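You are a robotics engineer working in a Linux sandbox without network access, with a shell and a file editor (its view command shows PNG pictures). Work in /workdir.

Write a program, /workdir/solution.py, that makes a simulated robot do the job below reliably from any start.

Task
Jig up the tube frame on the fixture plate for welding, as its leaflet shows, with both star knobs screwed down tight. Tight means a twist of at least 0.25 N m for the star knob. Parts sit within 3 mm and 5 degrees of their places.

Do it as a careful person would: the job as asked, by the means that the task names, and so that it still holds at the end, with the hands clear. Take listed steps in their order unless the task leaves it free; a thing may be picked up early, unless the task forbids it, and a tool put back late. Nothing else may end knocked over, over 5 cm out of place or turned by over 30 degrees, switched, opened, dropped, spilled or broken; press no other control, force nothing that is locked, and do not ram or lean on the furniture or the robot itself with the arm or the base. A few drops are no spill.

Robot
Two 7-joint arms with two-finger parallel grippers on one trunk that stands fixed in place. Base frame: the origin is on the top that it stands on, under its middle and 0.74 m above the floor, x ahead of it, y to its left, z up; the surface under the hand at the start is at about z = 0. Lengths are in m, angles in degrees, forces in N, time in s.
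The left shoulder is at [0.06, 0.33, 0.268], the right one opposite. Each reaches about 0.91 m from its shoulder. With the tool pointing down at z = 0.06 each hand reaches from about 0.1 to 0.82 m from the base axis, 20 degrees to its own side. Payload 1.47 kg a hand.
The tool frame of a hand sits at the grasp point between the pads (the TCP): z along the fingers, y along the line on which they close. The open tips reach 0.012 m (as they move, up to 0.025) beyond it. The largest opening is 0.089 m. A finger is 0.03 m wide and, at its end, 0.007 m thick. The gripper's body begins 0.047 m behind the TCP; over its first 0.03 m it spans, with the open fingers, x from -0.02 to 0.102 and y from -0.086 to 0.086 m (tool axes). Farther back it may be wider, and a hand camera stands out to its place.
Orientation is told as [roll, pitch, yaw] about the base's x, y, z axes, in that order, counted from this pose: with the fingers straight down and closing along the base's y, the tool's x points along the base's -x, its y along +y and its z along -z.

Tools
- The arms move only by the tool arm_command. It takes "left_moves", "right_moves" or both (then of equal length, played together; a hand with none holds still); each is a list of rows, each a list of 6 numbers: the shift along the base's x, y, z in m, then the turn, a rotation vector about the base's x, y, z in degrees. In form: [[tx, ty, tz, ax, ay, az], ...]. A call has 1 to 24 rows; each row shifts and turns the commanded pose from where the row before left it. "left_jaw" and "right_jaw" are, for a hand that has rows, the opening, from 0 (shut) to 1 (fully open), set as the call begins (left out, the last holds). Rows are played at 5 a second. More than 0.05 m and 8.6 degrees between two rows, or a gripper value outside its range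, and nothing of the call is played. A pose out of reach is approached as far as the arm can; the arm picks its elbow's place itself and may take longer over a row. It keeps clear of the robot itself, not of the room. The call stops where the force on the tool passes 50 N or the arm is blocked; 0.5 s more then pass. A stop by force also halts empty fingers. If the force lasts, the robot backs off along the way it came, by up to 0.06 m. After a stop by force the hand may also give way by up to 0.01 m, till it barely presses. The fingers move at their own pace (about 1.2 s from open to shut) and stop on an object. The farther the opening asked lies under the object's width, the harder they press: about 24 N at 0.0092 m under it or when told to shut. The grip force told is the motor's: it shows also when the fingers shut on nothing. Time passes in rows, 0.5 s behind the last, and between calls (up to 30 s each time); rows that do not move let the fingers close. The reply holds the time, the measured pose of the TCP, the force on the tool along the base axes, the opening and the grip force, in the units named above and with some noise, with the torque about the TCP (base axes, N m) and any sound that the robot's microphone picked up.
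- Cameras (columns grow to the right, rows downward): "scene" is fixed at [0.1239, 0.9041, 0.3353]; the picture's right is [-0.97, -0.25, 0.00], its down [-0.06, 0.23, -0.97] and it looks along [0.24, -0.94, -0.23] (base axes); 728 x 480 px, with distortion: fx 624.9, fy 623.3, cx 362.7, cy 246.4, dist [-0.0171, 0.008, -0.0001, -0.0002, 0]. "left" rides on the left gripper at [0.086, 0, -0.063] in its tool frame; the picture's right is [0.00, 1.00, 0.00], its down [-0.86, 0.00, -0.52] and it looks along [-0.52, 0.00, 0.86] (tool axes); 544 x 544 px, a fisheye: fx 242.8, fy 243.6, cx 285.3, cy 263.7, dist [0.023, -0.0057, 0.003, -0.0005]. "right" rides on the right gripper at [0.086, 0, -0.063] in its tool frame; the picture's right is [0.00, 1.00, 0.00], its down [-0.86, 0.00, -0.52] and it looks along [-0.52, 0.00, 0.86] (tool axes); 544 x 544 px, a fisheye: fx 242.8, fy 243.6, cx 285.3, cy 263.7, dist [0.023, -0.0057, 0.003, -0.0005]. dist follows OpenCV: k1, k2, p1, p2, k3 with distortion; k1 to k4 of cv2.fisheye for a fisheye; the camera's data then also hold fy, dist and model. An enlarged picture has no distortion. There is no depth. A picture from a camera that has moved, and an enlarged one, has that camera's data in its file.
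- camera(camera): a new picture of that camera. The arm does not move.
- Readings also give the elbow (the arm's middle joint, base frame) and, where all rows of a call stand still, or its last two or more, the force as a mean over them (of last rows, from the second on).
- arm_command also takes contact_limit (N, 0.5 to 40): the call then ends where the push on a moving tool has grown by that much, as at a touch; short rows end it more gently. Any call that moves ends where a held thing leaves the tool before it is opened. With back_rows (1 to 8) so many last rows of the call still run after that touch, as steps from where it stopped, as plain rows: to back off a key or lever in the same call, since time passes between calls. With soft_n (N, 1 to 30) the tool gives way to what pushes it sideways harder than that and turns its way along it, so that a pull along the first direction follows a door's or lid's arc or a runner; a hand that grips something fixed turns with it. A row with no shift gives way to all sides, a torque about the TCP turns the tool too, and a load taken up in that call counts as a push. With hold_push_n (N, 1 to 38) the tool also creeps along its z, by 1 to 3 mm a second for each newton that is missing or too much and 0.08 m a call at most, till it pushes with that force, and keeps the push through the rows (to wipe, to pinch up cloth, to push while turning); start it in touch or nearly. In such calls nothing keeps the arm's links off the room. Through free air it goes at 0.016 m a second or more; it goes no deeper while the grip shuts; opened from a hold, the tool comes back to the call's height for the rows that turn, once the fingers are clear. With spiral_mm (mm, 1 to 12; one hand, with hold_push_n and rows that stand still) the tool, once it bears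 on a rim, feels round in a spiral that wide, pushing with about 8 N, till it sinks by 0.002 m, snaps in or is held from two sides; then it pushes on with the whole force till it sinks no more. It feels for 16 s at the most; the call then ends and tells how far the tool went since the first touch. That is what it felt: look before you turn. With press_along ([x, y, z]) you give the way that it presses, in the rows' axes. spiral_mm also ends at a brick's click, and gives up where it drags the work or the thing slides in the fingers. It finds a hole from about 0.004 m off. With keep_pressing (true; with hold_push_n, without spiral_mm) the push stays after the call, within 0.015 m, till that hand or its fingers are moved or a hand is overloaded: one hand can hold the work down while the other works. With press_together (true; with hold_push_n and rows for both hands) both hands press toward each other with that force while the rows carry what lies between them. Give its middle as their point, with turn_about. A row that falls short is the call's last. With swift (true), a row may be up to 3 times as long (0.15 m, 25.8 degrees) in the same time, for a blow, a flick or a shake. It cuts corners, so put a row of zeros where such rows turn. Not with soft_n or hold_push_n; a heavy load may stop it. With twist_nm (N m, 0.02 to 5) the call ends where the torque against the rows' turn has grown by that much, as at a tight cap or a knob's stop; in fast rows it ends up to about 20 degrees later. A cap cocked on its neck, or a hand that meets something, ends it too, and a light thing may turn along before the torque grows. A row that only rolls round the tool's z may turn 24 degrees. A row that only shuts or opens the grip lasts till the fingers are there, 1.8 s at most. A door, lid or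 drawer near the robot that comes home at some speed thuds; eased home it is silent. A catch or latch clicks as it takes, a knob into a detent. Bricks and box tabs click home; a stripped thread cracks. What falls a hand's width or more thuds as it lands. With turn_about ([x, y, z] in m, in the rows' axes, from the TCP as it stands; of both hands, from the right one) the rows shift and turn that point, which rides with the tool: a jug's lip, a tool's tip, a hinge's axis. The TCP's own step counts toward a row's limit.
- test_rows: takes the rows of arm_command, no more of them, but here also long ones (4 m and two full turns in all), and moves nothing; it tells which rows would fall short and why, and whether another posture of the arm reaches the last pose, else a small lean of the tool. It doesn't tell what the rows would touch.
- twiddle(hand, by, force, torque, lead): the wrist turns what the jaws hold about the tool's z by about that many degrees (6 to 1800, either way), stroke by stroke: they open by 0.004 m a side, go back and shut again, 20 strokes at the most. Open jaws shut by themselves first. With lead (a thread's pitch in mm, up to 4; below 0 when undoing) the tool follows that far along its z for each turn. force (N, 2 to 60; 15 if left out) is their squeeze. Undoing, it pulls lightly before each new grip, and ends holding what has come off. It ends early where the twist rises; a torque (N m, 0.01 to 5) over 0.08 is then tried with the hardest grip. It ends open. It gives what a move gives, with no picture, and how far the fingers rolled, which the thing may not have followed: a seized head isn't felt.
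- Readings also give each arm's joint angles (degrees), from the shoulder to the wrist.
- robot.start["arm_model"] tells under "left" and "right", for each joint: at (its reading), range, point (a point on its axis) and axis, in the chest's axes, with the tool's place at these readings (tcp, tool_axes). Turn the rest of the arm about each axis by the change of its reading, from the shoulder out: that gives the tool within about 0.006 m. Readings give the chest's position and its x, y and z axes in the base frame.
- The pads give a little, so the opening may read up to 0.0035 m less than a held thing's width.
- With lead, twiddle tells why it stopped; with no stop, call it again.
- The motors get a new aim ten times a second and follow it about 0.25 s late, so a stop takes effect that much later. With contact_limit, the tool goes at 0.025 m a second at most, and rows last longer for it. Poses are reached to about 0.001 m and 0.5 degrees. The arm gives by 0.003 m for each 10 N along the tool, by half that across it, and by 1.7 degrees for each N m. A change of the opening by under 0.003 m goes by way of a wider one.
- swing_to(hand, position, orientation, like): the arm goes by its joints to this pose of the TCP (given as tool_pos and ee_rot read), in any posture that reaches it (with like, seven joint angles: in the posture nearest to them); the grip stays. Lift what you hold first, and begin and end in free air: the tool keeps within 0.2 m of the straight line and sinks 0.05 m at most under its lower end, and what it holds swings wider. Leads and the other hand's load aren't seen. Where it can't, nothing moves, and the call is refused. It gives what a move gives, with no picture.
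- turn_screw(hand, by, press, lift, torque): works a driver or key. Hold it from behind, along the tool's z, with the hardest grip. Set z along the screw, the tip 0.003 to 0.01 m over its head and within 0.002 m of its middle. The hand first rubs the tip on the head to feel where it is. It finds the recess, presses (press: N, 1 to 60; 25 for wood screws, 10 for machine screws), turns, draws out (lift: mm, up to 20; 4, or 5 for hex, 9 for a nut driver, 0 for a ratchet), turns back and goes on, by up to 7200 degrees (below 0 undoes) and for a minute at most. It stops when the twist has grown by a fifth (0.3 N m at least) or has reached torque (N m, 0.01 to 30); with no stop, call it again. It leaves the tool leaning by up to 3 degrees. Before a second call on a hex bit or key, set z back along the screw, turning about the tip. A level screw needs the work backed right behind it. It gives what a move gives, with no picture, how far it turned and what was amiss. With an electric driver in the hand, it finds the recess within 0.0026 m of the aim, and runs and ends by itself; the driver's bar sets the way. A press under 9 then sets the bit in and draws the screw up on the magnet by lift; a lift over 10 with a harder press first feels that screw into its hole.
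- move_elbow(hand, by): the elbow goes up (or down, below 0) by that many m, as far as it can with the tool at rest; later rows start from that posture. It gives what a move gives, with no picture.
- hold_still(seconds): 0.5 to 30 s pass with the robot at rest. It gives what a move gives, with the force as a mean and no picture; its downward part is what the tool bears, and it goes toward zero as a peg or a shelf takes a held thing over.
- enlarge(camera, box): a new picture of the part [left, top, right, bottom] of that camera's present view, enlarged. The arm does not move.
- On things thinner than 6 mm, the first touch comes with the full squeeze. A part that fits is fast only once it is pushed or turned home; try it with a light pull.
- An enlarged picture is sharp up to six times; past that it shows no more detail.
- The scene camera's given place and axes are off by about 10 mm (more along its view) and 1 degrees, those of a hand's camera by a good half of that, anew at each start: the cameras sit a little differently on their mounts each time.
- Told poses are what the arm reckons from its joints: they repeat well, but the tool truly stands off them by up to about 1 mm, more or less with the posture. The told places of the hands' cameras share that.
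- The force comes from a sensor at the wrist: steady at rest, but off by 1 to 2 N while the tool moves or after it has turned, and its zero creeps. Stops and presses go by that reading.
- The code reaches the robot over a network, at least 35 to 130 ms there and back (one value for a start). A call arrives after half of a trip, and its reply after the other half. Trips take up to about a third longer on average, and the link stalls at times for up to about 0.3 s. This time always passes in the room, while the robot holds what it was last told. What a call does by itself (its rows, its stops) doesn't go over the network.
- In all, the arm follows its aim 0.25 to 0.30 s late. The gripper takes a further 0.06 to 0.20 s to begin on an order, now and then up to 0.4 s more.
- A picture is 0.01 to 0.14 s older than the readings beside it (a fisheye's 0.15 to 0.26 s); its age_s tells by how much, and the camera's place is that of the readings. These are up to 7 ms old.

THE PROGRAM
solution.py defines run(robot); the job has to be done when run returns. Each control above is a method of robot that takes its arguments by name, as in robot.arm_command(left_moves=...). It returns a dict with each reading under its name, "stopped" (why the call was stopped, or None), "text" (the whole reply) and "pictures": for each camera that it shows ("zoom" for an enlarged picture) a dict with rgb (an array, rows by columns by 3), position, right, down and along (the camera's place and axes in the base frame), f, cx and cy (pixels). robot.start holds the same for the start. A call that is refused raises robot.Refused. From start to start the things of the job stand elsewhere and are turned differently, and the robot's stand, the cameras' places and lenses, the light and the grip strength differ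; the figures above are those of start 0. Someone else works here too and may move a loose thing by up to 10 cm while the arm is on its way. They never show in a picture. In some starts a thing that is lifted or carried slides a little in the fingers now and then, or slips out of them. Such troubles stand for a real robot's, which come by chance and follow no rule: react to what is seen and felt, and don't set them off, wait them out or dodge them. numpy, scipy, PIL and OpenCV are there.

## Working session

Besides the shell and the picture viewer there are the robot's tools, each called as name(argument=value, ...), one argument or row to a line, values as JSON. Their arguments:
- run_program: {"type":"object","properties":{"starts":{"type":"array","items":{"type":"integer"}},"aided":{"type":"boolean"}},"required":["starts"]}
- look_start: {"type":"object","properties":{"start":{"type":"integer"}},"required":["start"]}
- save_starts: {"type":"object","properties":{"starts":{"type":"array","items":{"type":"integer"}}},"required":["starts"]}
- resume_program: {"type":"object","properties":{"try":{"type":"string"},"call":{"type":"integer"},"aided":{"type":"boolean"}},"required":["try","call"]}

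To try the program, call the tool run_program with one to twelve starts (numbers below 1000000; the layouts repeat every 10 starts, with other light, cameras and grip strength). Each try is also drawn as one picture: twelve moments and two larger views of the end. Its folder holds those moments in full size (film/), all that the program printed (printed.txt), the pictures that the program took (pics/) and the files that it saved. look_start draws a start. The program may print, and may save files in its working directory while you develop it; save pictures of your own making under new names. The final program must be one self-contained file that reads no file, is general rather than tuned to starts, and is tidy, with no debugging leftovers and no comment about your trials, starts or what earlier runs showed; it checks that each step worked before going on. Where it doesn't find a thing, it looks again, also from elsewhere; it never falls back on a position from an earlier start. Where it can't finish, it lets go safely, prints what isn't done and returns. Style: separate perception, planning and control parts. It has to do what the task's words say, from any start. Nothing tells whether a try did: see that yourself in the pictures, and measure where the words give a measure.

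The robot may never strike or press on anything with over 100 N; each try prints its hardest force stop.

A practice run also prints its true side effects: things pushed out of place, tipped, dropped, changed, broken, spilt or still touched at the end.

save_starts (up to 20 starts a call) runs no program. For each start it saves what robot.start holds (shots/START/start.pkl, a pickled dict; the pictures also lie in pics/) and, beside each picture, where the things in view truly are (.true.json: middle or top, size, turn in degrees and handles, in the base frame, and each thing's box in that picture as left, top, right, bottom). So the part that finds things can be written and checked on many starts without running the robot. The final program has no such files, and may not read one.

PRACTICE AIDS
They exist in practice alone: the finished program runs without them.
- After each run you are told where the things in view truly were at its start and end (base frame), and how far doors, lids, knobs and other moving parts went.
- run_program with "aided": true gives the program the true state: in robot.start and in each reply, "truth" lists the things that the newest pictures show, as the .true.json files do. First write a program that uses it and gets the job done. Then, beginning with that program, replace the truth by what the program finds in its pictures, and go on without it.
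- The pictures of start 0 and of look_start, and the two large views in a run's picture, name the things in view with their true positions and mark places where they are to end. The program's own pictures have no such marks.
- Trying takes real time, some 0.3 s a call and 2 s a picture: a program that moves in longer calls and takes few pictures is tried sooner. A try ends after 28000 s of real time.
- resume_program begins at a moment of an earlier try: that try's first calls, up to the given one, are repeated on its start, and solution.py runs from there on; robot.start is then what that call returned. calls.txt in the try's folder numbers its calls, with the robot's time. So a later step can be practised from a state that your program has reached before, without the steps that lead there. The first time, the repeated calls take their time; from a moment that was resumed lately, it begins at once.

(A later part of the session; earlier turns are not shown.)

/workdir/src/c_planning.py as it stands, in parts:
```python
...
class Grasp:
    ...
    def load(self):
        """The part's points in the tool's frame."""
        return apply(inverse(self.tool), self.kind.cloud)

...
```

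```bash
cd /workdir; sed -n 1,345p src/c_planning.py
```

```text
# ======================================================================================
# Planning
# ======================================================================================

YAW_RANGE = {"left": (-50, 300), "right": (-300, 50)}
OUTWARD = {"left": 1, "right": -1}
ROBOT_POSTS = ((0.06, 0.33), (0.06, -0.33), (-0.01, 0.0))  # both arms' feet and the trunk
POST_RADIUS = 0.063
SHOULDER = np.array([0.06, 0.33, 0.268])  # the left one
WRIST = (0.0, 0.0, -0.247)                # in the tool's frame
FINGER_GAP = 0.003       # beside a part, as the fingers come down
LEAST_GAP = 0.0018       # the same where room is short
RELEASE_GAP = 0.002      # beside a part, as they let go
GUSSET_SETBACK = 0.017   # a gusset is set down this far short of its corner, which has no room for a finger
# Lines across a gusset on which the jaws can hold it: their middle (x, y), their turn, and the width.
GUSSET_HOLDS = ((0, 0, 0, 0.0318), (0, -0.011, 90, 0.072), (-0.011, 0, -45, 0.0509), (0.011, 0, 45, 0.0509))
TRAVEL_HEIGHT = 0.103    # of the lowest point of the hand and its load
KIT_REACH = 0.47         # to either side of the plate; what lies farther belongs to other kits
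MOST_LEAN = 62           # of the hand, from straight down


def misplacement(place, pose):
    """How far a pose is from a place: in metres, and in degrees of turn or tilt."""
    offset = inverse(place.pose) @ pose
    turn = abs(wrap(yaw_of(offset), 360 / place.kind.turns)) if place.kind.turns in (1, 2) else 0
    return np.linalg.norm(offset[:3, 3]), max(turn, tilt_of(offset))


def sits_at(place, pose, tolerance):
    distance, angle = misplacement(place, pose)
    return distance < tolerance and angle < (4 if place.kind.turns else 8)


def tolerance_for(kind, tries):
    """How far off a part may sit; the long tubes must leave room for the short ones, and patience has its end."""
    return min((0.0012 if kind is LONG_TUBE else 0.0019) + 0.00015 * tries, 0.0028)


def before_corner(gusset, place):
    """Whether a gusset lies so that a push brings it home."""
    offset = inverse(place.pose) @ gusset.pose
    x, y, z = offset[:3, 3]
    return abs(x) < 0.007 and -GUSSET_SETBACK - 0.012 < y < 0.003 and abs(z) < 0.003 and misplacement(place, gusset.pose)[1] < 15


def on_stud(knob, place):
    x, y, z = (inverse(place.pose) @ knob.pose)[:3, 3]
    return np.hypot(x, y) < 0.0025 and z < KNOB.entry + 0.003 and tilt_of(knob.pose) < 10


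def from_feet(points):
    """How far points are from the nearer arm's foot, seen from above."""
    return np.hypot(points[..., 0] - SHOULDER[0], np.abs(points[..., 1]) - SHOULDER[1])


def near(parts, points, distance):
    """Those parts that come within a distance of the points, seen from above."""
    tree = cKDTree(points[:, :2])
    return [part for part in parts if tree.query(part.cloud[:, :2])[0].min() < distance]


class Bench:
    """What is known of the table: the plate, what stands fixed, and where each part is."""

    def __init__(self, plate):
        self.plate = plate
        self.places = [Part(place.kind, plate @ place.pose) for place in leaflet_places()]
        self.studs = [(plate @ make_pose(*stud), STUD_BOX) for stud in STUDS]
        self.fixed = np.zeros((0, 3))
        self.leaflet_feet = np.array([[1.0, 0.0]])
        self.seated = {}     # place: the part there, as seen
        self.loose = []
        self.last_seen = {}  # kind: where to begin the search for a part that is lacking
        self.tolerance = tolerance_for(PIN, 0)

    def map_fixed_things(self, leaflet_feet):
        """Points on the plate and its studs, the racks, the robot's posts, the leaning leaflets and behind them."""
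        studs = [cover(circle(radius) + stud, z) for stud in STUDS
                 for radius, z in ((0.0081, 0.005), (0.005, 0.015), (0.005, 0.03), (0.005, STUD_HEIGHT))]
        clouds = [apply(self.plate, np.vstack([cover(PLATE_OUTLINE, 0, 0.005), *studs]))]
        for kinds, along, across, z in RACK_BOARDS:
            racked = [part.pose[:2, 3] for part in self.loose if part.kind in kinds
                      and abs(part.pose[2, 3] - part.kind.height - RACK_FLOORS[part.kind]) < 0.004]
            if len(racked) > 1:
                middle, size, turn = cv2.minAreaRect(np.float32(racked) * 1000)
                outline = rectangle(max(size) / 1000 + 2 * along, min(size) / 1000 + 2 * across)
                board = make_pose(*np.divide(middle, 1000), yaw=turn + 90 * (size[0] < size[1]))
                clouds.append(apply(board, cover(outline, z, 0.005)))
        back = leaflet_feet[:, 0].max()
        for z in np.arange(0.003, 0.26, 0.008):
            clouds += [np.c_[circle(POST_RADIUS, 48) + post, np.full(48, z)] for post in ROBOT_POSTS]
            clouds.append(np.c_[np.minimum(leaflet_feet[:, 0] + 0.72 * z, back), leaflet_feet[:, 1],
                                np.full(len(leaflet_feet), z)])
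        self.fixed, self.leaflet_feet = np.vstack(clouds), leaflet_feet

    def parts(self, *but):
        return [part for part in [*self.seated.values(), *self.loose] if part not in but]

    def obstacles(self, *but):
        return np.vstack([self.fixed] + [part.cloud for part in self.parts(*but)])

    def is_on_plate(self, part):
        return np.all(np.abs(apply(inverse(self.plate), part.middle)[:2]) < PLATE_OUTLINE[2])

    def blockers(self, part):
        """The parts that may hem a part in: loose ones, then seated ones that lift out easily, the last first."""
        seated = [other for other in self.seated.values() if other.kind in (GUSSET, BAR) and self.is_on_plate(part)]
        return [other for other in near(self.loose + seated[::-1], part.cloud, 0.025) if other is not part]

    def screens(self, above=0.0):
        """The boxes of the studs, and of the parts that rise above a height."""
        return self.studs + [part.screen for part in self.parts() if part.cloud[:, 2].max() > above]

    def lacks(self, kind):
        return sum(place.kind is kind for place in self.places) > sum(part.kind is kind for part in self.parts())

    def uppermost(self, part):
        """The top of the pile that a part lies under, or else the part itself."""
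        cloud = part.cloud
        below = cKDTree(cloud[:, :2])
        for other in self.parts(part):
            over = other.cloud[below.query(other.cloud[:, :2])[0] < 0.002]
            if len(over) and over[:, 2].min() > cloud[cKDTree(over[:, :2]).query(cloud[:, :2])[0] < 0.004, 2].mean():
                return self.uppermost(other) if other.middle[2] > part.middle[2] else other
        return part

    def known_edges(self):
        return [(PLATE_EDGES, self.plate)] + [(part.kind.edges_at(part.pose), part.pose) for part in self.parts()]

    def side_of(self, point):
        return "left" if point[1] > self.plate[1, 3] else "right"

    def sides_for(self, point):
        """The arms that may work at a point: the nearer one first, unless it would have to fold up."""
        sides = sorted(OUTWARD, key=lambda side: side != self.side_of(point))
        if abs(point[1]) < 0.23 and from_feet(point) < 0.2:
            return sides[::-1]
        return sides if abs(point[1]) < 0.3 else sides[:1]

    def is_taken(self, points):
        """Which points lie within a known thing, or beyond the kit's share of the table."""
        x, y, _ = np.moveaxis(points, -1, 0)
        taken = (np.abs(y - self.plate[1, 3]) > KIT_REACH) | (x > np.interp(y, *self.leaflet_feet.T[::-1]) + 0.006)
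        for post in ROBOT_POSTS:
            taken |= np.hypot(x - post[0], y - post[1]) < POST_RADIUS + 0.025
        for pose, (low, high) in [(self.plate, PLATE_BOX), *self.screens()]:
            local = apply(inverse(pose), points)
            taken |= np.all((local > low + 0.001) & (local < high - 0.001), axis=-1)
        return taken

    def is_new(self, part):
        """Whether a finding has room where it is, and is none of the known parts."""
        return (self.is_taken(apply(part.pose, part.kind.core)).mean() < 0.3
                and not any(other.kind is part.kind and other.holds(part.middle) for other in self.parts()))

    def bears(self, part):
        """Whether a finding rests on the table or on a known thing."""
        cloud, obstacles = part.cloud, self.obstacles()
        around = obstacles[np.linalg.norm(obstacles - part.middle, axis=1) < part.kind.span + 0.01]
        return cloud[:, 2].min() > -0.005 and (cloud[:, 2].min() < 0.006 or cKDTree(around).query(cloud)[0].min() < 0.007)

    def open_places(self, kind):
        return [place for place in self.places if place.kind is kind and place not in self.seated]

    def note(self, part):
        """File a part that was seen; a knob is seated only once it has been found tight."""
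        part = part.right_way_up()
        for place in self.open_places(part.kind):
            if part.kind is not KNOB and sits_at(place, part.pose, self.tolerance):
                self.seated[place] = part
                return
        self.loose.append(part)

    def forget(self, part):
        self.loose = [other for other in self.loose if other is not part]
        self.seated = {place: other for place, other in self.seated.items() if other is not part}

    def lose(self, part):
        self.forget(part)
        self.last_seen[part.kind] = part.middle

    def next_place(self):
        return next((place for place in self.places if place not in self.seated), None)

    def target_for(self, place):
        """Where to set a part down: a gusset short of its corner, a tube midway between its neighbours' mitres."""
        if place.kind is GUSSET:
            return Part(GUSSET, place.pose @ make_pose(y=-GUSSET_SETBACK))
        shift = 0.0
        for end, (other, part) in itertools.product((-1, 1), self.seated.items()):
            mitre = [end * (place.kind.radius - 0.01), 0, 0]
            if place.kind in TUBES and other.kind in TUBES and other.holds(apply(place.pose, mitre)):
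                x, y, _ = apply(inverse(place.pose) @ part.pose @ inverse(other.pose) @ place.pose, mitre) - mitre
                shift += (x + end * y) / 2
        return Part(place.kind, place.pose @ make_pose(x=np.clip(shift, -0.001, 0.001)))

    def claims(self, part):
        """The open places that a loose part is on its way into."""
        begun = {GUSSET: before_corner, KNOB: on_stud}.get(part.kind)
        return [place for place in self.open_places(part.kind) if begun and begun(part, place)]

    def part_for(self, place):
        """The loose part to take next: one on the way to this place, else what lies on top or nearest."""
        def rank(part):
            nearness = np.linalg.norm(part.middle[:2] - self.plate[:2, 3]) - 10 * part.cloud[:, 2].max()
            return place not in self.claims(part), len(self.claims(part)), nearness
        return min((part for part in self.loose if part.kind is place.kind), key=rank, default=None)

    def litter(self, but):
        """The loose parts that have no business on the plate."""
        return [part for part in self.loose if part is not but and self.is_on_plate(part) and not self.claims(part)]


# ---- room for the hand


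def hand_space(opening):
    return np.vstack([hand_boxes(opening), CAMERA_AND_WRIST])


def height_over_table(tool, opening):
    """The heights of the lowest points of the fingers and of the rest of the hand."""
    boxes = hand_space(opening)
    lowest = apply(tool, corners(boxes))[..., 2].min(1)
    finger = boxes[:, 1, 2] > 0
    return lowest[finger].min(), lowest[~finger].min()


def clearance(tool, opening, obstacles):
    """The hand's gap to the table and the obstacles, leaving aside what the finger tips at most graze."""
    tips, rest = height_over_table(tool, opening)
    gap = min(0.02, rest, tips if tips < -0.001 else 1)
    local = tool[:3, :3].T @ obstacles.T - (tool[:3, 3] @ tool[:3, :3])[:, None]
    close = (np.abs(local[0] - 0.022) < 0.103) & (np.abs(local[1]) < 0.115) & (local[2] < 0.045)
    local = local[:, close & (obstacles[:, 2] > min(tips + 0.001, rest - 0.01))]
    for low, high in hand_space(opening)[..., None]:
        if gap > -0.002:
            beyond = np.maximum(low - local, local - high)
            beyond = beyond[:, (beyond[0] < 0.02) & (beyond[1] < 0.02) & (beyond[2] < 0.02)]
            gap = (np.linalg.norm(np.maximum(beyond, 0), axis=0) + np.minimum(beyond.max(0), 0)).min(initial=gap)
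    return gap


def crowding(tool, opening, obstacles, least_gap=-0.0011):
    """What it costs to have the hand here; without end where it does not fit."""
    gap = clearance(tool, opening, obstacles)
    return np.inf if gap < least_gap else (max(0.0, 0.008 - gap) / 0.001) ** 2


def wrist_room(wrist, side):
    """How far a wrist is from where the arm would fold up on itself or reach round the trunk."""
    span = np.linalg.norm(wrist - SHOULDER * [1, OUTWARD[side], 1], axis=-1)
    return np.minimum(span - 0.168, wrist[..., 0] - SHOULDER[0])


def cramp(tool, side):
    """What it costs to fold the arm up for this pose; without end where it would press on the robot."""
    room = wrist_room(apply(tool, WRIST), side)
    return np.inf if room < 0 else (max(0.0, 0.052 - room) / 0.01) ** 2


def is_roomy(way, side):
    """Whether no leg of a way cramps the arm, or not more than its ends do."""
    for start, end in zip(way, way[1:]):
        rooms = wrist_room(np.array([apply(tool_pose(stance), WRIST) for stance in np.linspace(start, end, 12)]), side)
        if rooms.min() < min(rooms[0], np.clip(rooms[-1], 0, 0.02)) - 0.003:
            return False
    return True


def opening_for(width, tool, obstacles):
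    """An opening that shares the room beside a part between both faces of the fingers."""
    room = FINGER_GAP + clearance(tool, width + 2 * FINGER_GAP, obstacles)
    return width + 2 * np.clip(room / 3, LEAST_GAP, FINGER_GAP)


def sidestep(stance, opening, obstacles):
    """The stance moved a little along the jaws' line, toward the side with more room."""
    step = np.r_[0.0012 * tool_pose(stance)[:3, 1], 0, 0, 0]
    return max((stance + step, stance - step), key=lambda moved: clearance(tool_pose(moved), opening, obstacles))


def turns_for(side, step):
    """Yaws within the wrist's range."""
    low, high = YAW_RANGE[side]
    return [yaw for yaw in range(-360, 360, step) if low < yaw < high]


def stances_for(tool, side):
    """The stances that give a tool pose within the wrist's range."""
    low, high = YAW_RANGE[side]
    if tilt_of(tool @ FINGERS_DOWN) > MOST_LEAN or abs(tool[2, 1]) > 0.72:
        return []
    stance = stance_of(tool, (low + high) / 2)
    return [stance] if low <= stance[5] <= high else []


# ---- grasps and transfers


@dataclass
class Grasp:
    """A hold on a part: the tool's pose in the part's frame, and the width between the pads."""
    kind: Kind
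    tool: np.ndarray
    width: float

    @property
    def load(self):
        """The part's points in the tool's frame."""
        return apply(inverse(self.tool), self.kind.cloud)

    def depth(self, stance):
        """How far the hand must back off from this stance for its finger tips to be clear of the part."""
        way = (backed(stance, 1.0) - stance)[:3] @ tool_pose(stance)[:3, :3]
        tips = np.array([[x, 0, finger_reach(self.width)] for x in (-0.0155, 0.0155)])
        return (self.load[np.abs(self.load[:, 0]) < 0.04] @ way).max() - (tips @ way).min()


@dataclass
class Transfer:
    grasp: Grasp
    take: np.ndarray
    put: np.ndarray


def alike(part):
    """The poses in which a part looks the same."""
    count = part.kind.turns or 24
    return [part.pose @ make_pose(yaw=360 * k / count) for k in range(count)]


def grasp_at(kind, tips, width):
    """The grasp with the finger tips at a pose whose z points back along the hand."""
    centred = make_pose(y=kind.outline[:, 1].max() - kind.width / 2)
    return Grasp(kind, centred @ tips @ make_pose(z=finger_reach(width)) @ FINGERS_DOWN, width)


def plain_grasps(kind, farthest=0.05):
    """Grasps from above a part, each with what it costs in steadiness."""
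    shifts = [shift for shift in (0, 0.018, 0.036, 0.05, 0.065, 0.08) if shift <= min(farthest, kind.radius - 0.03)] or [0]
    leans = (0, 12, -12, 24, -24, 36, -36) if kind.is_long else (0,)
    for shift, lean, turn in itertools.product({*shifts, *np.negative(shifts)}, leans, (0, 180) if kind.turns % 2 else (0,)):
```

```bash
cd /workdir; sed -n 345,668p src/c_planning.py
```

```text
    for shift, lean, turn in itertools.product({*shifts, *np.negative(shifts)}, leans, (0, 180) if kind.turns % 2 else (0,)):
        depth = kind.grip_depth - 0.0155 * abs(np.sin(np.radians(lean)))
        tips = make_pose(shift, 0, -depth, pitch=lean, yaw=turn)
        yield grasp_at(kind, tips, kind.width), 200 * abs(shift) + 0.8 * abs(lean)


def swivelling_grasps(kind, tilt):
    """Grasps of a round part that turn it about the jaws' line, as far toward upright as may be: (grasp, lie, cost)."""
    pitches = [pitch for pitch in (0, 90, -90, 180) if abs(pitch) < tilt + 30]
    for lean, pitch, deep, across, turn in itertools.product(range(-180, 180, 10), pitches, (0.007, 0.004),
                                                             (0, 0.005, -0.005, 0.01, -0.01), (0, 180) if kind.turns else (0,)):
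        if abs(wrap(lean + pitch)) <= MOST_LEAN:
            tips = make_pose(z=-kind.height / 2, pitch=lean) @ make_pose(across, 0, -deep, yaw=turn)
            cost = 0.6 * abs(pitch) + 600 * abs(across) - 1000 * deep + 0.007 * wrap(lean + pitch) ** 2
            yield grasp_at(kind, tips, kind.width), make_pose(pitch=pitch), cost


def nipping_grasps(kind):
    """Grasps of a small flat part by a corner of the pads, or by little more than its upper half: (grasp, lie, cost)."""
    for (x, y, turn, width), lean, across, deep, flip in itertools.product(
            GUSSET_HOLDS if kind is GUSSET else [(0, 0, 0, kind.width)], range(-36, 37, 12),
            (0, 0.005, -0.005, 0.01, -0.01), (kind.height / 2, 0.0007), (0, 180) if kind.turns else (0,)):
        tips = make_pose(x, y, -kind.height / 2, pitch=lean, yaw=turn) @ make_pose(across, 0, -deep, yaw=flip)
        cost = 30 + 15 * bool(turn) + 0.3 * abs(lean) + 600 * abs(across) - 6000 * deep
        yield grasp_at(kind, tips, width), np.eye(4), cost


def carrying_grasps(kind):
    """Grasps by top and bottom of a part on its side, which is set down on its side again: (grasp, lie, cost)."""
    if kind.is_long:
        holds = [(make_pose(shift, 0, 0, pitch=lean), 0.0155 * abs(np.sin(np.radians(lean))) - 0.007)
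                 for shift in (0, 0.03, -0.03, 0.06, -0.06) for lean in (0, 20, -20, 36, -36)]
    else:
        holds = [(make_pose(across), z) for across in (0, 0.005, -0.005, 0.01, -0.01) for z in (-0.006, -0.002, 0.002)]
    for (hold, z), roll, flip in itertools.product(holds, (90, -90) if kind.is_long else (90,), (0, 180)):
        tips = make_pose(*kind.middle, roll=roll) @ make_pose(z=z) @ hold @ make_pose(yaw=flip)
        yield grasp_at(kind, tips, kind.length), make_pose(roll=-roll), 90 + 300 * abs(hold[0, 3]) + 2000 * z


def toppling_grasps(kind):
    """Grasps of a flat part on edge, which is then leant over until it falls flat: (grasp, lie, cost)."""
    roll = max(42, np.degrees(np.arctan2(kind.height, kind.width)) + 9)
    shifts = (0, 0.02, -0.02, 0.04, -0.04, 0.06, -0.06) if kind.is_long else (0,)
    spins = range(0, 360 if kind.turns else 1, 180 if kind.is_long else 15)
    for shift, spin, bite, turn, way in itertools.product(shifts, spins, (0.0095, 0.0065), (0, 180), (1, -1)):
        edge = make_pose(shift, 0, -kind.height / 2, roll=90, yaw=spin)
        local = apply(inverse(edge), kind.cloud)
        top = local[np.abs(local[:, 0]) < 0.012, 2].max()
        grasp = grasp_at(kind, edge @ make_pose(z=top - bite, yaw=turn), kind.height)
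        yield grasp, tool_pose([0, 0, 0, way * roll, 0, 0]) @ inverse(grasp.tool), 300 * abs(shift) - 2000 * bite


def takes(part, grasp, obstacles, side, shunned):
    """The stances in which a grasp can be had on a part, each with its cost."""
    for pose in alike(part):
        tool = pose @ grasp.tool
        tries = sum(np.linalg.norm(tool[:3, 3] - other[:3, 3]) < 0.006
                    and np.all(np.abs(np.sum(tool * other, 0)[1:3]) > 0.97) for other in shunned)
        for stance in stances_for(tool, side):
            cost = cramp(tool, side) + crowding(tool, grasp.width + 2 * FINGER_GAP, obstacles) if tries < 2 else np.inf
            slant = abs(stance[3]) + (0 if part.kind.is_long else 0.007 * stance[4] ** 2)
            if cost < np.inf:
                yield cost + 25 * tries + slant, stance


def plan_transfers(part, place, obstacles, side, yaw, shunned):
    """Ways to move a part straight to its place, best first."""
    kind, options = part.kind, []
    for grasp, cost in plain_grasps(kind):
        puts = [(crowding(pose @ grasp.tool, kind.width + 2 * RELEASE_GAP - 0.001, obstacles), stance)
                for pose in alike(place) for stance in stances_for(pose @ grasp.tool, side)]
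        for (take_cost, take), (put_cost, put) in itertools.product(takes(part, grasp, obstacles, side, shunned), puts):
            turning = 0.02 * (abs(take[5] - yaw) + abs(put[5] - take[5]))
            if kind is KNOB:  # leave the wrist room to start the thread
                turning += 0.2 * (YAW_RANGE[side][1] - put[5])
            options.append((cost + take_cost + put_cost + turning, Transfer(grasp, take, put)))
    return [transfer for cost, transfer in sorted(options, key=lambda option: option[0]) if cost < np.inf]


def on_table(grasp, lie):
    """The tool's pose when the part, this way up and over the origin, or else a finger tip rests on the table."""
    tool, middle = lie @ grasp.tool, apply(lie, grasp.kind.middle)
    lowest = min(apply(lie, grasp.kind.cloud)[:, 2].min(), height_over_table(tool, grasp.width + 2 * RELEASE_GAP)[0])
    return make_pose(-middle[0], -middle[1], -lowest) @ tool


class Skyline:
    """The table seen from above, cell by cell."""
    CELL = 0.004

    def __init__(self, obstacles):
        heights = np.zeros((400, 400), np.float32)
        np.maximum.at(heights, self.cells(obstacles), obstacles[:, 2])
        self.heights = cv2.dilate(heights, np.ones((3, 3)))

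    def cells(self, points):
        return tuple(np.moveaxis(np.clip(np.rint(points[..., :2] / self.CELL).astype(int) + 200, 0, 399), -1, 0))

    def gaps(self, points, floor):
        """How far points are from where a level floor ends."""
        level = np.uint8(np.abs(self.heights - floor) < 0.001)
        return self.CELL * cv2.distanceTransform(level, cv2.DIST_L2, 5)[self.cells(points)]

    def is_under(self, points):
        return self.heights[self.cells(points)] < points[..., 2] + 0.0005


def free_puts(grasp, lie, start, plate, obstacles, side, to_stand_up=False):
    """Stances that set a held part down on a free spot, this way up: the best for each turn of the hand.

    Where the table is short of room, a long part may be tipped over on the plate.
    """
    tools, opening, skyline = [on_table(grasp, lie)], grasp.width + 2 * RELEASE_GAP, Skyline(obstacles)
    if to_stand_up:  # for that, the hand will have to lean toward the part's top
        tools.append(tool_pose([0, 0, 0.03, 0, 60, np.degrees(np.arctan2(lie[1, 2], lie[0, 2]))]))
    footprint = apply(tools[0], grasp.load)[::len(grasp.load) // 60]
    hand = np.vstack([apply(tool, corners(hand_space(opening)).reshape(-1, 3)) for tool in tools])
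    floors = (0.0, PLATE_HEIGHT) if grasp.kind.is_long and 0.3 < abs(lie[2, 2]) < 0.9 else (0.0,)
    ahead = np.arange(0.09 if grasp.kind.is_long else 0.125, 0.52, 0.01)
    grid = np.array(list(itertools.product(ahead, plate[1, 3] + np.arange(-0.3, 0.305, 0.01), floors)))
    grid = grid[(OUTWARD[side] * grid[:, 1] > -0.08) & (from_feet(grid) > 0.21)]
    options = []
    for floor, yaw in itertools.product(floors, turns_for(side, 15)):
        turn = make_pose(yaw=yaw - yaw_of(tools[0] @ FINGERS_DOWN))
        spots = grid[(grid[:, 2] == floor) & (skyline.gaps(grid, floor) > 0.012)]
        gaps = skyline.gaps(spots[:, None] + apply(turn, footprint), floor).min(1)
        costs = 100 * np.linalg.norm(spots - start[:3], axis=1) + 2000 * np.maximum(0.03 - gaps, 0) + 300 * floor
        fitting = (gaps > 0.012) & skyline.is_under(spots[:, None] + apply(turn, hand)).all(1)
        for tool in tools:
            fitting &= np.abs(spots[:, 1] + apply(turn @ tool, [0, 0, -0.15])[1] - plate[1, 3]) < 0.34
            fitting &= wrist_room(spots + apply(turn @ tool, WRIST), side) > 0.045
        for k in np.flatnonzero(fitting)[np.argsort(costs[fitting])][:12]:
            poses = [make_pose(*spots[k]) @ turn @ tool for tool in tools]
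            if all(clearance(pose, opening, obstacles[obstacles[:, 2] > floor + 0.001]) > 0.004 for pose in poses):
                options.append((costs[k] + 0.1 * abs(yaw - start[5]), stance_of(poses[0], yaw)))
                break
    return [stance for _, stance in sorted(options, key=lambda option: option[0])]


def plan_set_asides(part, plate, obstacles, side, yaw, shunned):
    """Ways to set a part that lies awkwardly on a free spot, more nearly upright; best first."""
    kind, options = part.kind, []
    ways = [(grasp, np.eye(4), cost) for grasp, cost in plain_grasps(kind, kind.radius)]
    ways += swivelling_grasps(kind, tilt_of(part.pose)) if kind.shank else toppling_grasps(kind)
    ways += nipping_grasps(kind) if kind in (GUSSET, WASHER) else carrying_grasps(kind)
    for grasp, lie, cost in ways:
        tool = on_table(grasp, lie)
        fall, rest = apply(tool, grasp.load)[:, 2].min(), height_over_table(tool, grasp.width + 2 * RELEASE_GAP)[1]
        if fall < (0.001 if kind.shank else 0.008) and rest > 0.005:
            cost += 1000 * max(0.0, 0.015 - rest) + 2000 * fall
            options += [(cost + take_cost + 0.02 * abs(take[5] - yaw), grasp, lie, take)
                        for take_cost, take in takes(part, grasp, obstacles, side, shunned)]
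    tried, pointless = [], set()
    for _, grasp, lie, take in sorted(options, key=lambda option: option[0]):
        manner = np.r_[300 * take[:3], take[3:], stance_of(lie @ grasp.tool, 0)[3:5]]
        way_up = round(lie[2, 2], 1)
        if len(tried) < 16 and way_up not in pointless and all(np.abs(manner - other).max() > 8 for other in tried):
            tried.append(manner)
            puts = free_puts(grasp, lie, take, plate, obstacles, side, kind.shank and abs(lie[2, 2]) < 0.5)
            if not puts and tilt_of(part.pose) > 110:
                puts = free_puts(grasp, lie, take, plate, obstacles, side)
            if puts and np.linalg.norm(puts[0][:3] - take[:3]) < 0.012 and np.abs(puts[0] - take)[3:].max() < 10:
                pointless.add(way_up)  # it lies as well as that already
            else:
                yield from (Transfer(grasp, take, put) for put in puts)


def drag_shifts(part, plate, obstacles, earlier):
    """Level shifts that bring a part into more room, the best first; then those that may at least unsettle it."""
    cloud, middle, options = part.cloud, part.middle[:2], []
    walls = cKDTree(obstacles[obstacles[:, 2] > cloud[:, 2].min() + 0.003, :2])

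    def room(shift):
        """The share of the part that touches something, and a measure of the room around it."""
        gaps = np.minimum(walls.query(cloud[:, :2] + shift, distance_upper_bound=0.025)[0], 0.025)
        return np.mean(gaps < 0.003), gaps.min() + gaps.mean() + 0.4 * min(from_feet(middle + shift), 0.21)

    def strays(shift):
        x, y = middle + shift
        return x < min(middle[0], 0.12) or abs(y - plate[1, 3]) > max(abs(middle[1] - plate[1, 3]), 0.34)

    touching, first_room = room(0)
    for way in circle(1, 48):
        repeats = sum(np.linalg.norm(spot - middle) < 0.01 and np.dot(shift, way) > 0 for spot, shift in earlier)
        gains = [(0.0, 0.0)]
        for length in np.arange(0.004, 0.16, 0.004):
            touches, new_room = room(way * length)
            if strays(way * length) or touches > 1.2 * touching + 0.2 / np.sqrt(len(cloud)):
                break
            gains.append((new_room - first_room - 0.1 * length, length))
        gain, length = max(gains)
        if gain > 0.003:
            options.append((0.1 * repeats - gain, way * length))
        elif not strays(way * 0.03):
            options.append((0.1 * repeats + 0.11 + 0.1 * room(way * 0.015)[0], way * 0.03))
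    return [shift for _, shift in sorted(options, key=lambda option: option[0])]


def plan_drags(part, plate, obstacles, side, yaw, earlier):
    """Ways to drag a part into more room under shut fingers, best first: (first stance, last stance)."""
    cloud = part.cloud
    top = np.r_[part.middle[:2], cloud[np.linalg.norm(cloud[:, :2] - part.middle[:2], axis=1) < 0.008, 2].max()]
    shifts = drag_shifts(part, plate, obstacles, earlier)
    obstacles = obstacles[(np.linalg.norm(obstacles - top, axis=1) < 0.35) & (obstacles[:, 2] > top[2] - 0.01)]

    def cost_of(first, shift):
        cost = 0.0
        for stance in np.linspace(first, first + shift, 6):
            if cost < np.inf:
                cost = max(cost, cramp(tool_pose(stance), side) + crowding(tool_pose(stance), 0, obstacles, 0.0012))
        return cost + 0.02 * abs(first[5] - yaw)

    for shift, rolls in itertools.product(shifts, ((0,), (18, -18, 32, -32))):
        shift, ways = np.r_[shift, 0, 0, 0, 0], []
        for ahead, roll, turn in itertools.product((0, 0.004, 0.008), rolls, turns_for(side, 15)):
            tips = top + ahead * shift[:3] / np.linalg.norm(shift) + [0, 0, 0.007 * abs(np.sin(np.radians(roll)))]
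            first = np.r_[apply(make_pose(*tips, roll, 0, turn), [0, 0, finger_reach(0)]), roll, 0, turn]
            ways.append((cost_of(first, shift) + 1000 * ahead + 0.3 * abs(roll), first))
        yield from ((first, first + shift) for cost, first in sorted(ways, key=lambda way: way[0])[:3] if cost < np.inf)


def plan_gusset_push(gusset, place, obstacles, side, yaw):
    """Ways to push a gusset home with shut fingers, best first: (first stance, last stance)."""
    behind, options = GUSSET.outline[:, 1].min() - 0.007, []
    for across, turn in itertools.product((-0.009, -0.006, 0.006, 0.009), (0, 180)):
        z = finger_reach(0) - GUSSET.grip_depth + 0.001
        level = make_pose(*gusset.pose[:3, 3], yaw=yaw_of(gusset.pose))
        first = level @ make_pose(across, behind - 0.003, z, yaw=turn) @ FINGERS_DOWN
        last = place.pose @ make_pose(across, behind + 0.0012, z, yaw=turn) @ FINGERS_DOWN
        options += [(crowding(first, 0, obstacles) + 0.02 * abs(stance[5] - yaw), stance, stance_of(last, stance[5]))
                    for stance in stances_for(first, side)]
    return [option[1:] for option in sorted(options, key=lambda option: option[0]) if option[0] < np.inf]


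# ---- ways through the air


def descent(goal, place):
    """Stances that lower a part to its goal in short legs; a tube clears the pins' tops, then slides down along them."""
    legs = [raised(goal, place.kind.entry + height) for height in (0.009, 0.0065, 0.004, 0.0015)]
    if place.kind in TUBES:
        inward = np.r_[place.pose[:3, 1] * 0.0004, 0, 0, 0]
        return ([leg + 2 * inward for leg in [*legs, raised(goal, 0.0235)]]
                + [raised(goal, height) - inward for height in (0.0225, 0.017, -0.001)])
    return legs + [raised(goal, -0.001)]


def aloft(stance, points=HAND_CORNERS):
    """The stance at travelling height, for these points of the hand and its load."""
    return raised(stance, TRAVEL_HEIGHT - apply(tool_pose(stance), points)[:, 2].min())


def route(start, end):
    """The way of an empty hand: up to travelling height, across, and down."""
    return [aloft(stance) for stance in (start, end) if stance[2] < aloft(stance)[2] - 0.003] + [end]


def carrying_route(grasp, start, end, bench):
    """The way of a loaded hand; it turns where the hand and the part have room to swing."""
    points = np.vstack([HAND_CORNERS, grasp.load[::5]])
    height = max(aloft(stance, points)[2] for stance in np.linspace(start, end, 7))
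    first, last = (raised(stance, height - stance[2]) for stance in (start, end))
    halfway, centre = (first[:3] + last[:3]) / 2, np.r_[bench.plate[:2, 3], height]
    turns = ([np.r_[halfway, first[3:]]], [np.r_[halfway, last[3:]]], [np.r_[centre, first[3:]], np.r_[centre, last[3:]]])
    tall = cKDTree(bench.fixed[bench.fixed[:, 2] > TRAVEL_HEIGHT - 0.02])

    def room(way):
        stances = np.vstack([np.linspace(a, b, 10) for a, b in zip(way, way[1:])])
        return min(0.015, tall.query([apply(tool_pose(stance), points) for stance in stances], distance_upper_bound=0.02)[0].min())

    return max(([first, *turn, last] for turn in turns), key=room) + [end]


# ---- places to look from


def calibration_stances(plate, side):
    """Stances whose cameras see the whole plate from different sides and slants."""
    stances = []
    for pitch, yaw in ((25, 0), (0, 90), (25, 90), (0, 180)):
        offset = make_pose(yaw=OUTWARD[side] * yaw)[:3, 0] * (0.045 - 0.0015 * pitch)
        stances.append(np.r_[plate[:3, 3] + offset + [0, 0, 0.16], 0, pitch, OUTWARD[side] * yaw])
    return stances


def survey_stances(plate, side):
    """Stances that look over the table on one side of the plate."""
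    x, y = plate[:2, 3]
    return [np.array([x + dx, y + OUTWARD[side] * dy, 0.2, 0, 0, 0])
            for dx, dy in ((-0.03, 0.17), (0.14, 0.17), (0.14, 0.32), (0.0, 0.34))]


def viewing_stances(eye, obstacles, side, yaw):
    """Stances with room around them that put the hand's camera at a point, the least turn first."""
    for turn in sorted([yaw, *turns_for(side, 45)], key=lambda turn: abs(turn - yaw)):
        stance = np.r_[eye - apply(tool_pose([0, 0, 0, 0, 0, turn]), CAMERA_PLACE), 0, 0, turn]
        if stance[0] > 0.1 and from_feet(stance) > 0.18 and clearance(tool_pose(stance), FULL_OPENING, obstacles) > 0.015:
            yield stance


def eye_over(spot, height):
    """A place for the camera over a spot, or as near it as the arms' feet allow."""
    eye = np.r_[spot[:2], height]
    while from_feet(eye) < 0.125:
        eye[0] += 0.005
    return eye


def eyes_around(spot, radius, height):
    return [eye_over(spot[:2] + offset, height) for offset in circle(radius, 8)[1::2]]


def close_eyes(point):
    return [eye_over(point, 0.2), *eyes_around(point, 0.065, 0.2)]


def search_spots(plate, last_seen):
    """The spot where a part was last, then spots all over the kit's part of the table, the nearest first."""
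    spots = [np.r_[x, plate[1, 3] + y, 0.03] for x in (0.19, 0.43) for y in (-0.32, -0.11, 0.11, 0.32)]
    return [last_seen, *sorted(spots, key=lambda spot: np.linalg.norm(spot - last_seen))]


def rest_stance(plate, side):
    return np.array([0.36, plate[1, 3] + OUTWARD[side] * 0.4, 0.28, 0, 0, 0])
```

```bash
cd /workdir; ls runs/028* | head -30; cat dev/lg.sh; cat src/z_dev.py; ls -d runs/* | tail -30
```

```text
runs/028_start53:
calls.txt
film
film.png
log.txt
pics
printed.txt
seek_0165.pkl
seek_0180.pkl
seek_0544.pkl
seek_0559.pkl
seek_0612.pkl
seek_0627.pkl
solution.py
state_0038.pkl
state_0058.pkl
state_0078.pkl
state_0098.pkl
state_0141.pkl
state_0200.pkl
state_0223.pkl
state_0243.pkl
state_0270.pkl
state_0295.pkl
state_0319.pkl
state_0344.pkl
state_0367.pkl
state_0379.pkl
state_0404.pkl
state_0419.pkl
#!/bin/bash
# lg.sh run pattern
grep -v 'TEXT arm_command \["' runs/$1/log.txt | sed 's/sup 1.00 weak 1.00 sides 1.00/OK/; s/ sides 1.00//; s/views /v/; s/, /,/g; s/\([0-9]\.[0-9][0-9][0-9][0-9]\)[0-9]*/\1/g' | grep -E "${2:-.}" | cut -c1-${3:-140}


import base64, pickle, time, traceback
STATE = None
INJECT = None
CAP, MINUTES = 2200, 75
LOG = open("log.txt", "a")
def log(*a):
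    print(ROBOT.n, round(ROBOT.t), *[x for x in a if x is not None], file=LOG, flush=True)
def P(pose):
    return np.round(pose[:3,3]*1e3,2).tolist(), round(float(yaw_of(pose)),2), round(float(tilt_of(pose)),2)
def F(ft): return (*P(ft.pose),'sup %.2f weak %.2f sides %.2f views %d'%(ft.support,ft.weakest,ft.sides,ft.views))
def M(kind, ft): return np.round(1e3*apply(ft.pose,kind.middle)).astype(int).tolist(), round(tilt_of(ft.pose)), 'm%.2f r%.2f'%(ft.merit,ft.relief)
def S(s): return np.round(np.r_[s[:3]*1e3,s[3:]],1).tolist()
class Counting:
    def __init__(s, robot):
        s.robot, s.start, s.Refused, s.n, s.t, s.truth = robot, robot.start, robot.Refused, 0, 0, []
        s.cap, s.end = CAP, time.time() + MINUTES * 60
    def __getattr__(s, name):
        def call(**k):
            s.n += 1
            if s.n > s.cap or time.time() > s.end: raise SystemExit("CAP")
            r = getattr(s.robot, name)(**k)
            s.t = r.get("t", s.t); s.truth = r.get("truth", s.truth)
            extra = [l for l in r["text"].split("\n") if not l.startswith(("left_", "right_", "chest", "t:", "truth", "left joints", "right joints", "stopped in", "stops so far")) and l]
            extra = [l for l in extra if not l.startswith("hardest")]
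            if extra and name in ("arm_command", "twiddle"): log("TEXT", name, extra)
            if r.get("stopped") and "changed by as much" not in r["stopped"] and "twist" not in r["stopped"]: log("STOP", r["stopped"])
            return r
        return call
def bench_state(b):
    return dict(feet=b.leaflet_feet, plate=b.plate, fixed=np.float32(b.fixed), loose=[(p.kind.name, p.pose) for p in b.loose],
                seated=[(b.places.index(pl), p.pose) for pl, p in b.seated.items()], last_seen={k.name: v for k, v in b.last_seen.items()})
def bench_from(st):
    by = {k.name: k for k in KINDS}; b = Bench(st["plate"]); b.fixed = np.float64(st["fixed"]); b.leaflet_feet = st.get("feet", b.leaflet_feet)
    b.loose = [Part(by[n], p) for n, p in st["loose"]]; b.seated = {b.places[i]: Part(b.places[i].kind, p) for i, p in st["seated"]}
    b.last_seen = {by[k]: v for k, v in st["last_seen"].items()}
    return b
def keep(bench, kind, spot, views, hint):
    pickle.dump(dict(bench=bench_state(bench), kind=kind.name, spot=spot, hint=hint, truth=ROBOT.truth,
        views=[(v.lens, cv2.imencode(".png", v.image.astype(np.uint8))[1], v.camera, v.screens[0][0]) for v in views]), open(f"seek_{ROBOT.n:04d}.pkl", "wb"))
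    mine = sorted((t for t in ROBOT.truth if t["name"] == kind.name and not any(p.kind is kind and p.holds(np.array(t["centre"]), 0.006) for p in bench.parts())),
                  key=lambda t: np.linalg.norm(np.array(t["centre"][:2]) - spot[:2]))
    return "TRUE " + str([(np.round(1e3*np.array(t["centre"])).astype(int).tolist(), t["tilt"]) for t in mine[:2]])
def dump(job):
    t = job.team
    st = dict(n=ROBOT.n, bench=bench_state(job.bench), busy=t.busy.side, parked=t.parked.side, disturbed=job.disturbed, shunned=job.shunned, drags=job.drags,
              arms={s: (a.frame, a.yaw, a.mount, a.mount_error, {x: y for x, y in a.lens.items() if x != "rgb"}, a.home) for s, a in t.arms.items()})
    pickle.dump(st, open(f"state_{ROBOT.n:04d}.pkl", "wb"))
def restore(robot):
    st = pickle.loads(base64.b64decode(STATE))
    job = Job.__new__(Job); t = job.team = Team.__new__(Team); t.arms = {}; robot.n = st["n"]
    for s, v in st["arms"].items():
        a = t.arms[s] = Arm.__new__(Arm)
        a.robot, a.side, a.reply, a.load, a.slack = robot, s, robot.start, None, np.zeros(6)
        a.frame, a.yaw, a.mount, a.mount_error, a.lens, a.home = v; a.lens["rgb"] = np.zeros((544, 544, 3))
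    t.busy, t.parked = t.arms[st["busy"]], t.arms[st["parked"]]
    job.robot, job.scout, job.shunned, job.drags, job.disturbed = robot, Scout(t), st["shunned"], st["drags"], st["disturbed"]
    job.sweeps = 0; job.scout.bench = bench_from(st["bench"])
    return job
plain_run = run
def run(robot):
    global ROBOT
    ROBOT = robot = Counting(robot)
    try:
        if INJECT: INJECT(robot)
        if not STATE: return plain_run(robot)
        job = restore(robot)
        try: job.fill_all()
        except Mishap as e: log("GAVE UP", e)
        job.finish()
    except (Exception, SystemExit):
        log(traceback.format_exc()); print(traceback.format_exc())
runs/025_start43
runs/025_start44
runs/025_start45
runs/025_start46
runs/025_start47
runs/026_start5
runs/027_start42
runs/027_start43
runs/027_start44
runs/027_start45
runs/027_start46
runs/027_start48
runs/027_start49
runs/027_start50
runs/027_start51
runs/027_start53
runs/027_start55
runs/027_start57
runs/028_start53
runs/028_start60
runs/028_start61
runs/028_start62
runs/028_start63
runs/028_start64
runs/028_start65
runs/028_start66
runs/028_start67
runs/028_start68
runs/028_start69
runs/028_start73
```

```bash
cd /workdir; cat runs/028_start65/log.txt | cut -c1-400; cat runs/028_start65/calls.txt | cut -c1-200 | head -30; cat runs/028_start65/printed.txt
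```

```text
5 7 TEXT arm_command ['left hand out of reach, approached as far as the arm can: row 6 (row 6: joint 2, 7 at its end (1 is at the shoulder); short by 0.004 m and 8.0 degrees)']
5 7 SHORT [334.4, 132.9, 194.1, 0.1, 15.3, 35.7] [329.4, 160.4, 194.0, 0.0, 0.0, 90.0] [-0.2  0.3 -0.3] [ -94.5 -114.2   44.2  130.    78.5  155.1  175.4]
5 7 UNWIND [ -94.5 -114.2   44.2  130.    78.5  155.1  175.4]
1 0.4 s test_rows
2 2.4 s arm_command
3 5.0 s arm_command
4 5.1 s camera
5 7.3 s arm_command
6 8.5 s arm_command
7 10.8 s swing_to
8 10.9 s test_rows
9 13.1 s arm_command
10 13.2 s camera
11 13.3 s test_rows
12 15.4 s arm_command
13 15.4 s camera
14 15.6 s test_rows
15 15.7 s test_rows
16 15.8 s test_rows
17 18.2 s arm_command
18 18.2 s camera
19 18.4 s test_rows
20 20.4 s arm_command
21 20.5 s camera
22 20.6 s test_rows
23 24.9 s arm_command
Giving up: the left arm fell short.
Not in place: stop pin, stop pin, stop pin, stop pin, stop pin, stop pin, long tube, long tube, short tube, short tube, corner gusset, corner gusset, clamp bar, clamp bar, clamp washer, clamp washer, star knob, star knob
```

```bash
cd /workdir; ls shots | head -50; python3 - <<'E'
import pickle,glob,numpy as np
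for p in sorted(glob.glob('shots/*/start.pkl'),key=lambda s:int(s.split('/')[1])):
    s=pickle.load(open(p,'rb'))
    print(p.split('/')[1], np.round(s['left_tool_pos'],2), np.round(s['left_joint angles']).astype(int), np.round(s['right_tool_pos'],2), np.round(s['right_joint angles']).astype(int))
s=pickle.load(open(p,'rb'))
for j in s['arm_model']['left']['joints'] if isinstance(s['arm_model']['left'],dict) and 'joints' in s['arm_model']['left'] else [s['arm_model']['left']]: print(j)
E
```

```text
0
1
2
3
4
5
6
7
8
9
0 [0.36 0.14 0.36] [  53  -24  -17  117   -7   86 -142] [ 0.41 -0.21  0.29] [  79  -34  -47  126  -25   80 -138]
1 [0.36 0.15 0.35] [  61  -27  -23  120  -10   85 -139] [ 0.41 -0.21  0.31] [  79  -34  -46  124  -24   82 -138]
2 [0.37 0.13 0.32] [  61  -24  -23  123   -9   79 -138] [ 0.35 -0.18  0.37] [  64  -32  -25  119  -13   91 -138]
3 [0.37 0.14 0.37] [  63  -25  -24  116  -10   87 -138] [ 0.37 -0.13  0.3 ] [  54  -23  -18  126   -7   76 -141]
4 [0.36 0.14 0.33] [  61  -26  -24  124  -10   81 -138] [ 0.41 -0.21  0.29] [  79  -35  -47  126  -26   80 -138]
5 [0.33 0.2  0.38] [  64  -38  -25  122  -15   94 -138] [ 0.38 -0.09  0.31] [  45  -15   -7  119   -2   75 -141]
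6 [0.37 0.11 0.37] [  50  -19  -13  112   -4   86 -142] [ 0.36 -0.16  0.34] [  63  -31  -25  123  -12   85 -138]
7 [0.37 0.12 0.37] [  60  -20  -21  112   -7   87 -139] [ 0.37 -0.14  0.35] [  60  -25  -22  119   -9   84 -139]
8 [0.43 0.18 0.31] [  39  -17  -15  120   -4   76 -154] [ 0.41 -0.22  0.32] [  78  -35  -45  122  -24   85 -139]
9 [0.37 0.12 0.31] [  61  -22  -22  124   -8   77 -138] [ 0.35 -0.17  0.37] [  64  -31  -25  119  -13   90 -138]
{'at': [60.72, -21.89, -22.43, 123.94, -8.47, 76.55, -138.32], 'range': [[-175.0, 175.0], [-116.0, 118.0], [-175.0, 175.0], [-3.0, 181.0], [-175.0, 175.0], [-95.0, 178.0], [-175.0, 175.0]], 'point': [[0.06, 0.33, 0.0], [0.06, 0.33, 0.0], [0.0066, 0.4253, 0.2719], [0.0461, 0.3958, 0.29], [0.3155, 0.1706, 0.285], [0.3155, 0.1706, 0.285], [0.3723, 0.1201, 0.188]], 'axis': [[0.0, 0.0, -1.0], [0.8723, 0.489, 0.0], [0.1823, -0.3251, -0.9279], [0.6332, 0.7608, -0.1422], [-0.7258, 0.6475, 0.2323], [0.6659, 0.7461, 0.001], [-0.0009, -0.0006, 1.0]], 'slides': [False, False, False, False, False, False, False], 'tcp': [0.3724, 0.1202, 0.0382], 'tool_axes': [[-1.0, 0.0011, -0.0009], [0.0011, 1.0, 0.0006], [0.0009, 0.0006, -1.0]]}
```

save_starts(
  starts=[65,66,15,25,35,45,55,75,85,95,70,71,72,74,76,77,78,79,80,81],
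)

```text
shots/65: start.pkl, pics/000_scene.true.json, pics/000_right.true.json, pics/000_left.true.json
shots/66: start.pkl, pics/000_scene.true.json, pics/000_right.true.json, pics/000_left.true.json
shots/15: start.pkl, pics/000_scene.true.json, pics/000_right.true.json, pics/000_left.true.json
shots/25: start.pkl, pics/000_scene.true.json, pics/000_right.true.json, pics/000_left.true.json
shots/35: start.pkl, pics/000_scene.true.json, pics/000_right.true.json, pics/000_left.true.json
shots/45: start.pkl, pics/000_scene.true.json, pics/000_right.true.json, pics/000_left.true.json
shots/55: start.pkl, pics/000_scene.true.json, pics/000_right.true.json, pics/000_left.true.json
shots/75: start.pkl, pics/000_scene.true.json, pics/000_right.true.json, pics/000_left.true.json
shots/85: start.pkl, pics/000_scene.true.json, pics/000_right.true.json, pics/000_left.true.json
shots/95: start.pkl, pics/000_scene.true.json, pics/000_right.true.json, pics/000_left.true.json
shots/70: start.pkl, pics/000_scene.true.json, pics/000_right.true.json, pics/000_left.true.json
shots/71: start.pkl, pics/000_scene.true.json, pics/000_right.true.json, pics/000_left.true.json
shots/72: start.pkl, pics/000_scene.true.json, pics/000_right.true.json, pics/000_left.true.json
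shots/74: start.pkl, pics/000_scene.true.json, pics/000_right.true.json, pics/000_left.true.json
shots/76: start.pkl, pics/000_scene.true.json, pics/000_right.true.json, pics/000_left.true.json
shots/77: start.pkl, pics/000_scene.true.json, pics/000_right.true.json, pics/000_left.true.json
shots/78: start.pkl, pics/000_scene.true.json, pics/000_right.true.json, pics/000_left.true.json
shots/79: start.pkl, pics/000_scene.true.json, pics/000_right.true.json, pics/000_left.true.json
shots/80: start.pkl, pics/000_scene.true.json, pics/000_right.true.json, pics/000_left.true.json
shots/81: start.pkl, pics/000_scene.true.json, pics/000_right.true.json, pics/000_left.true.json
```

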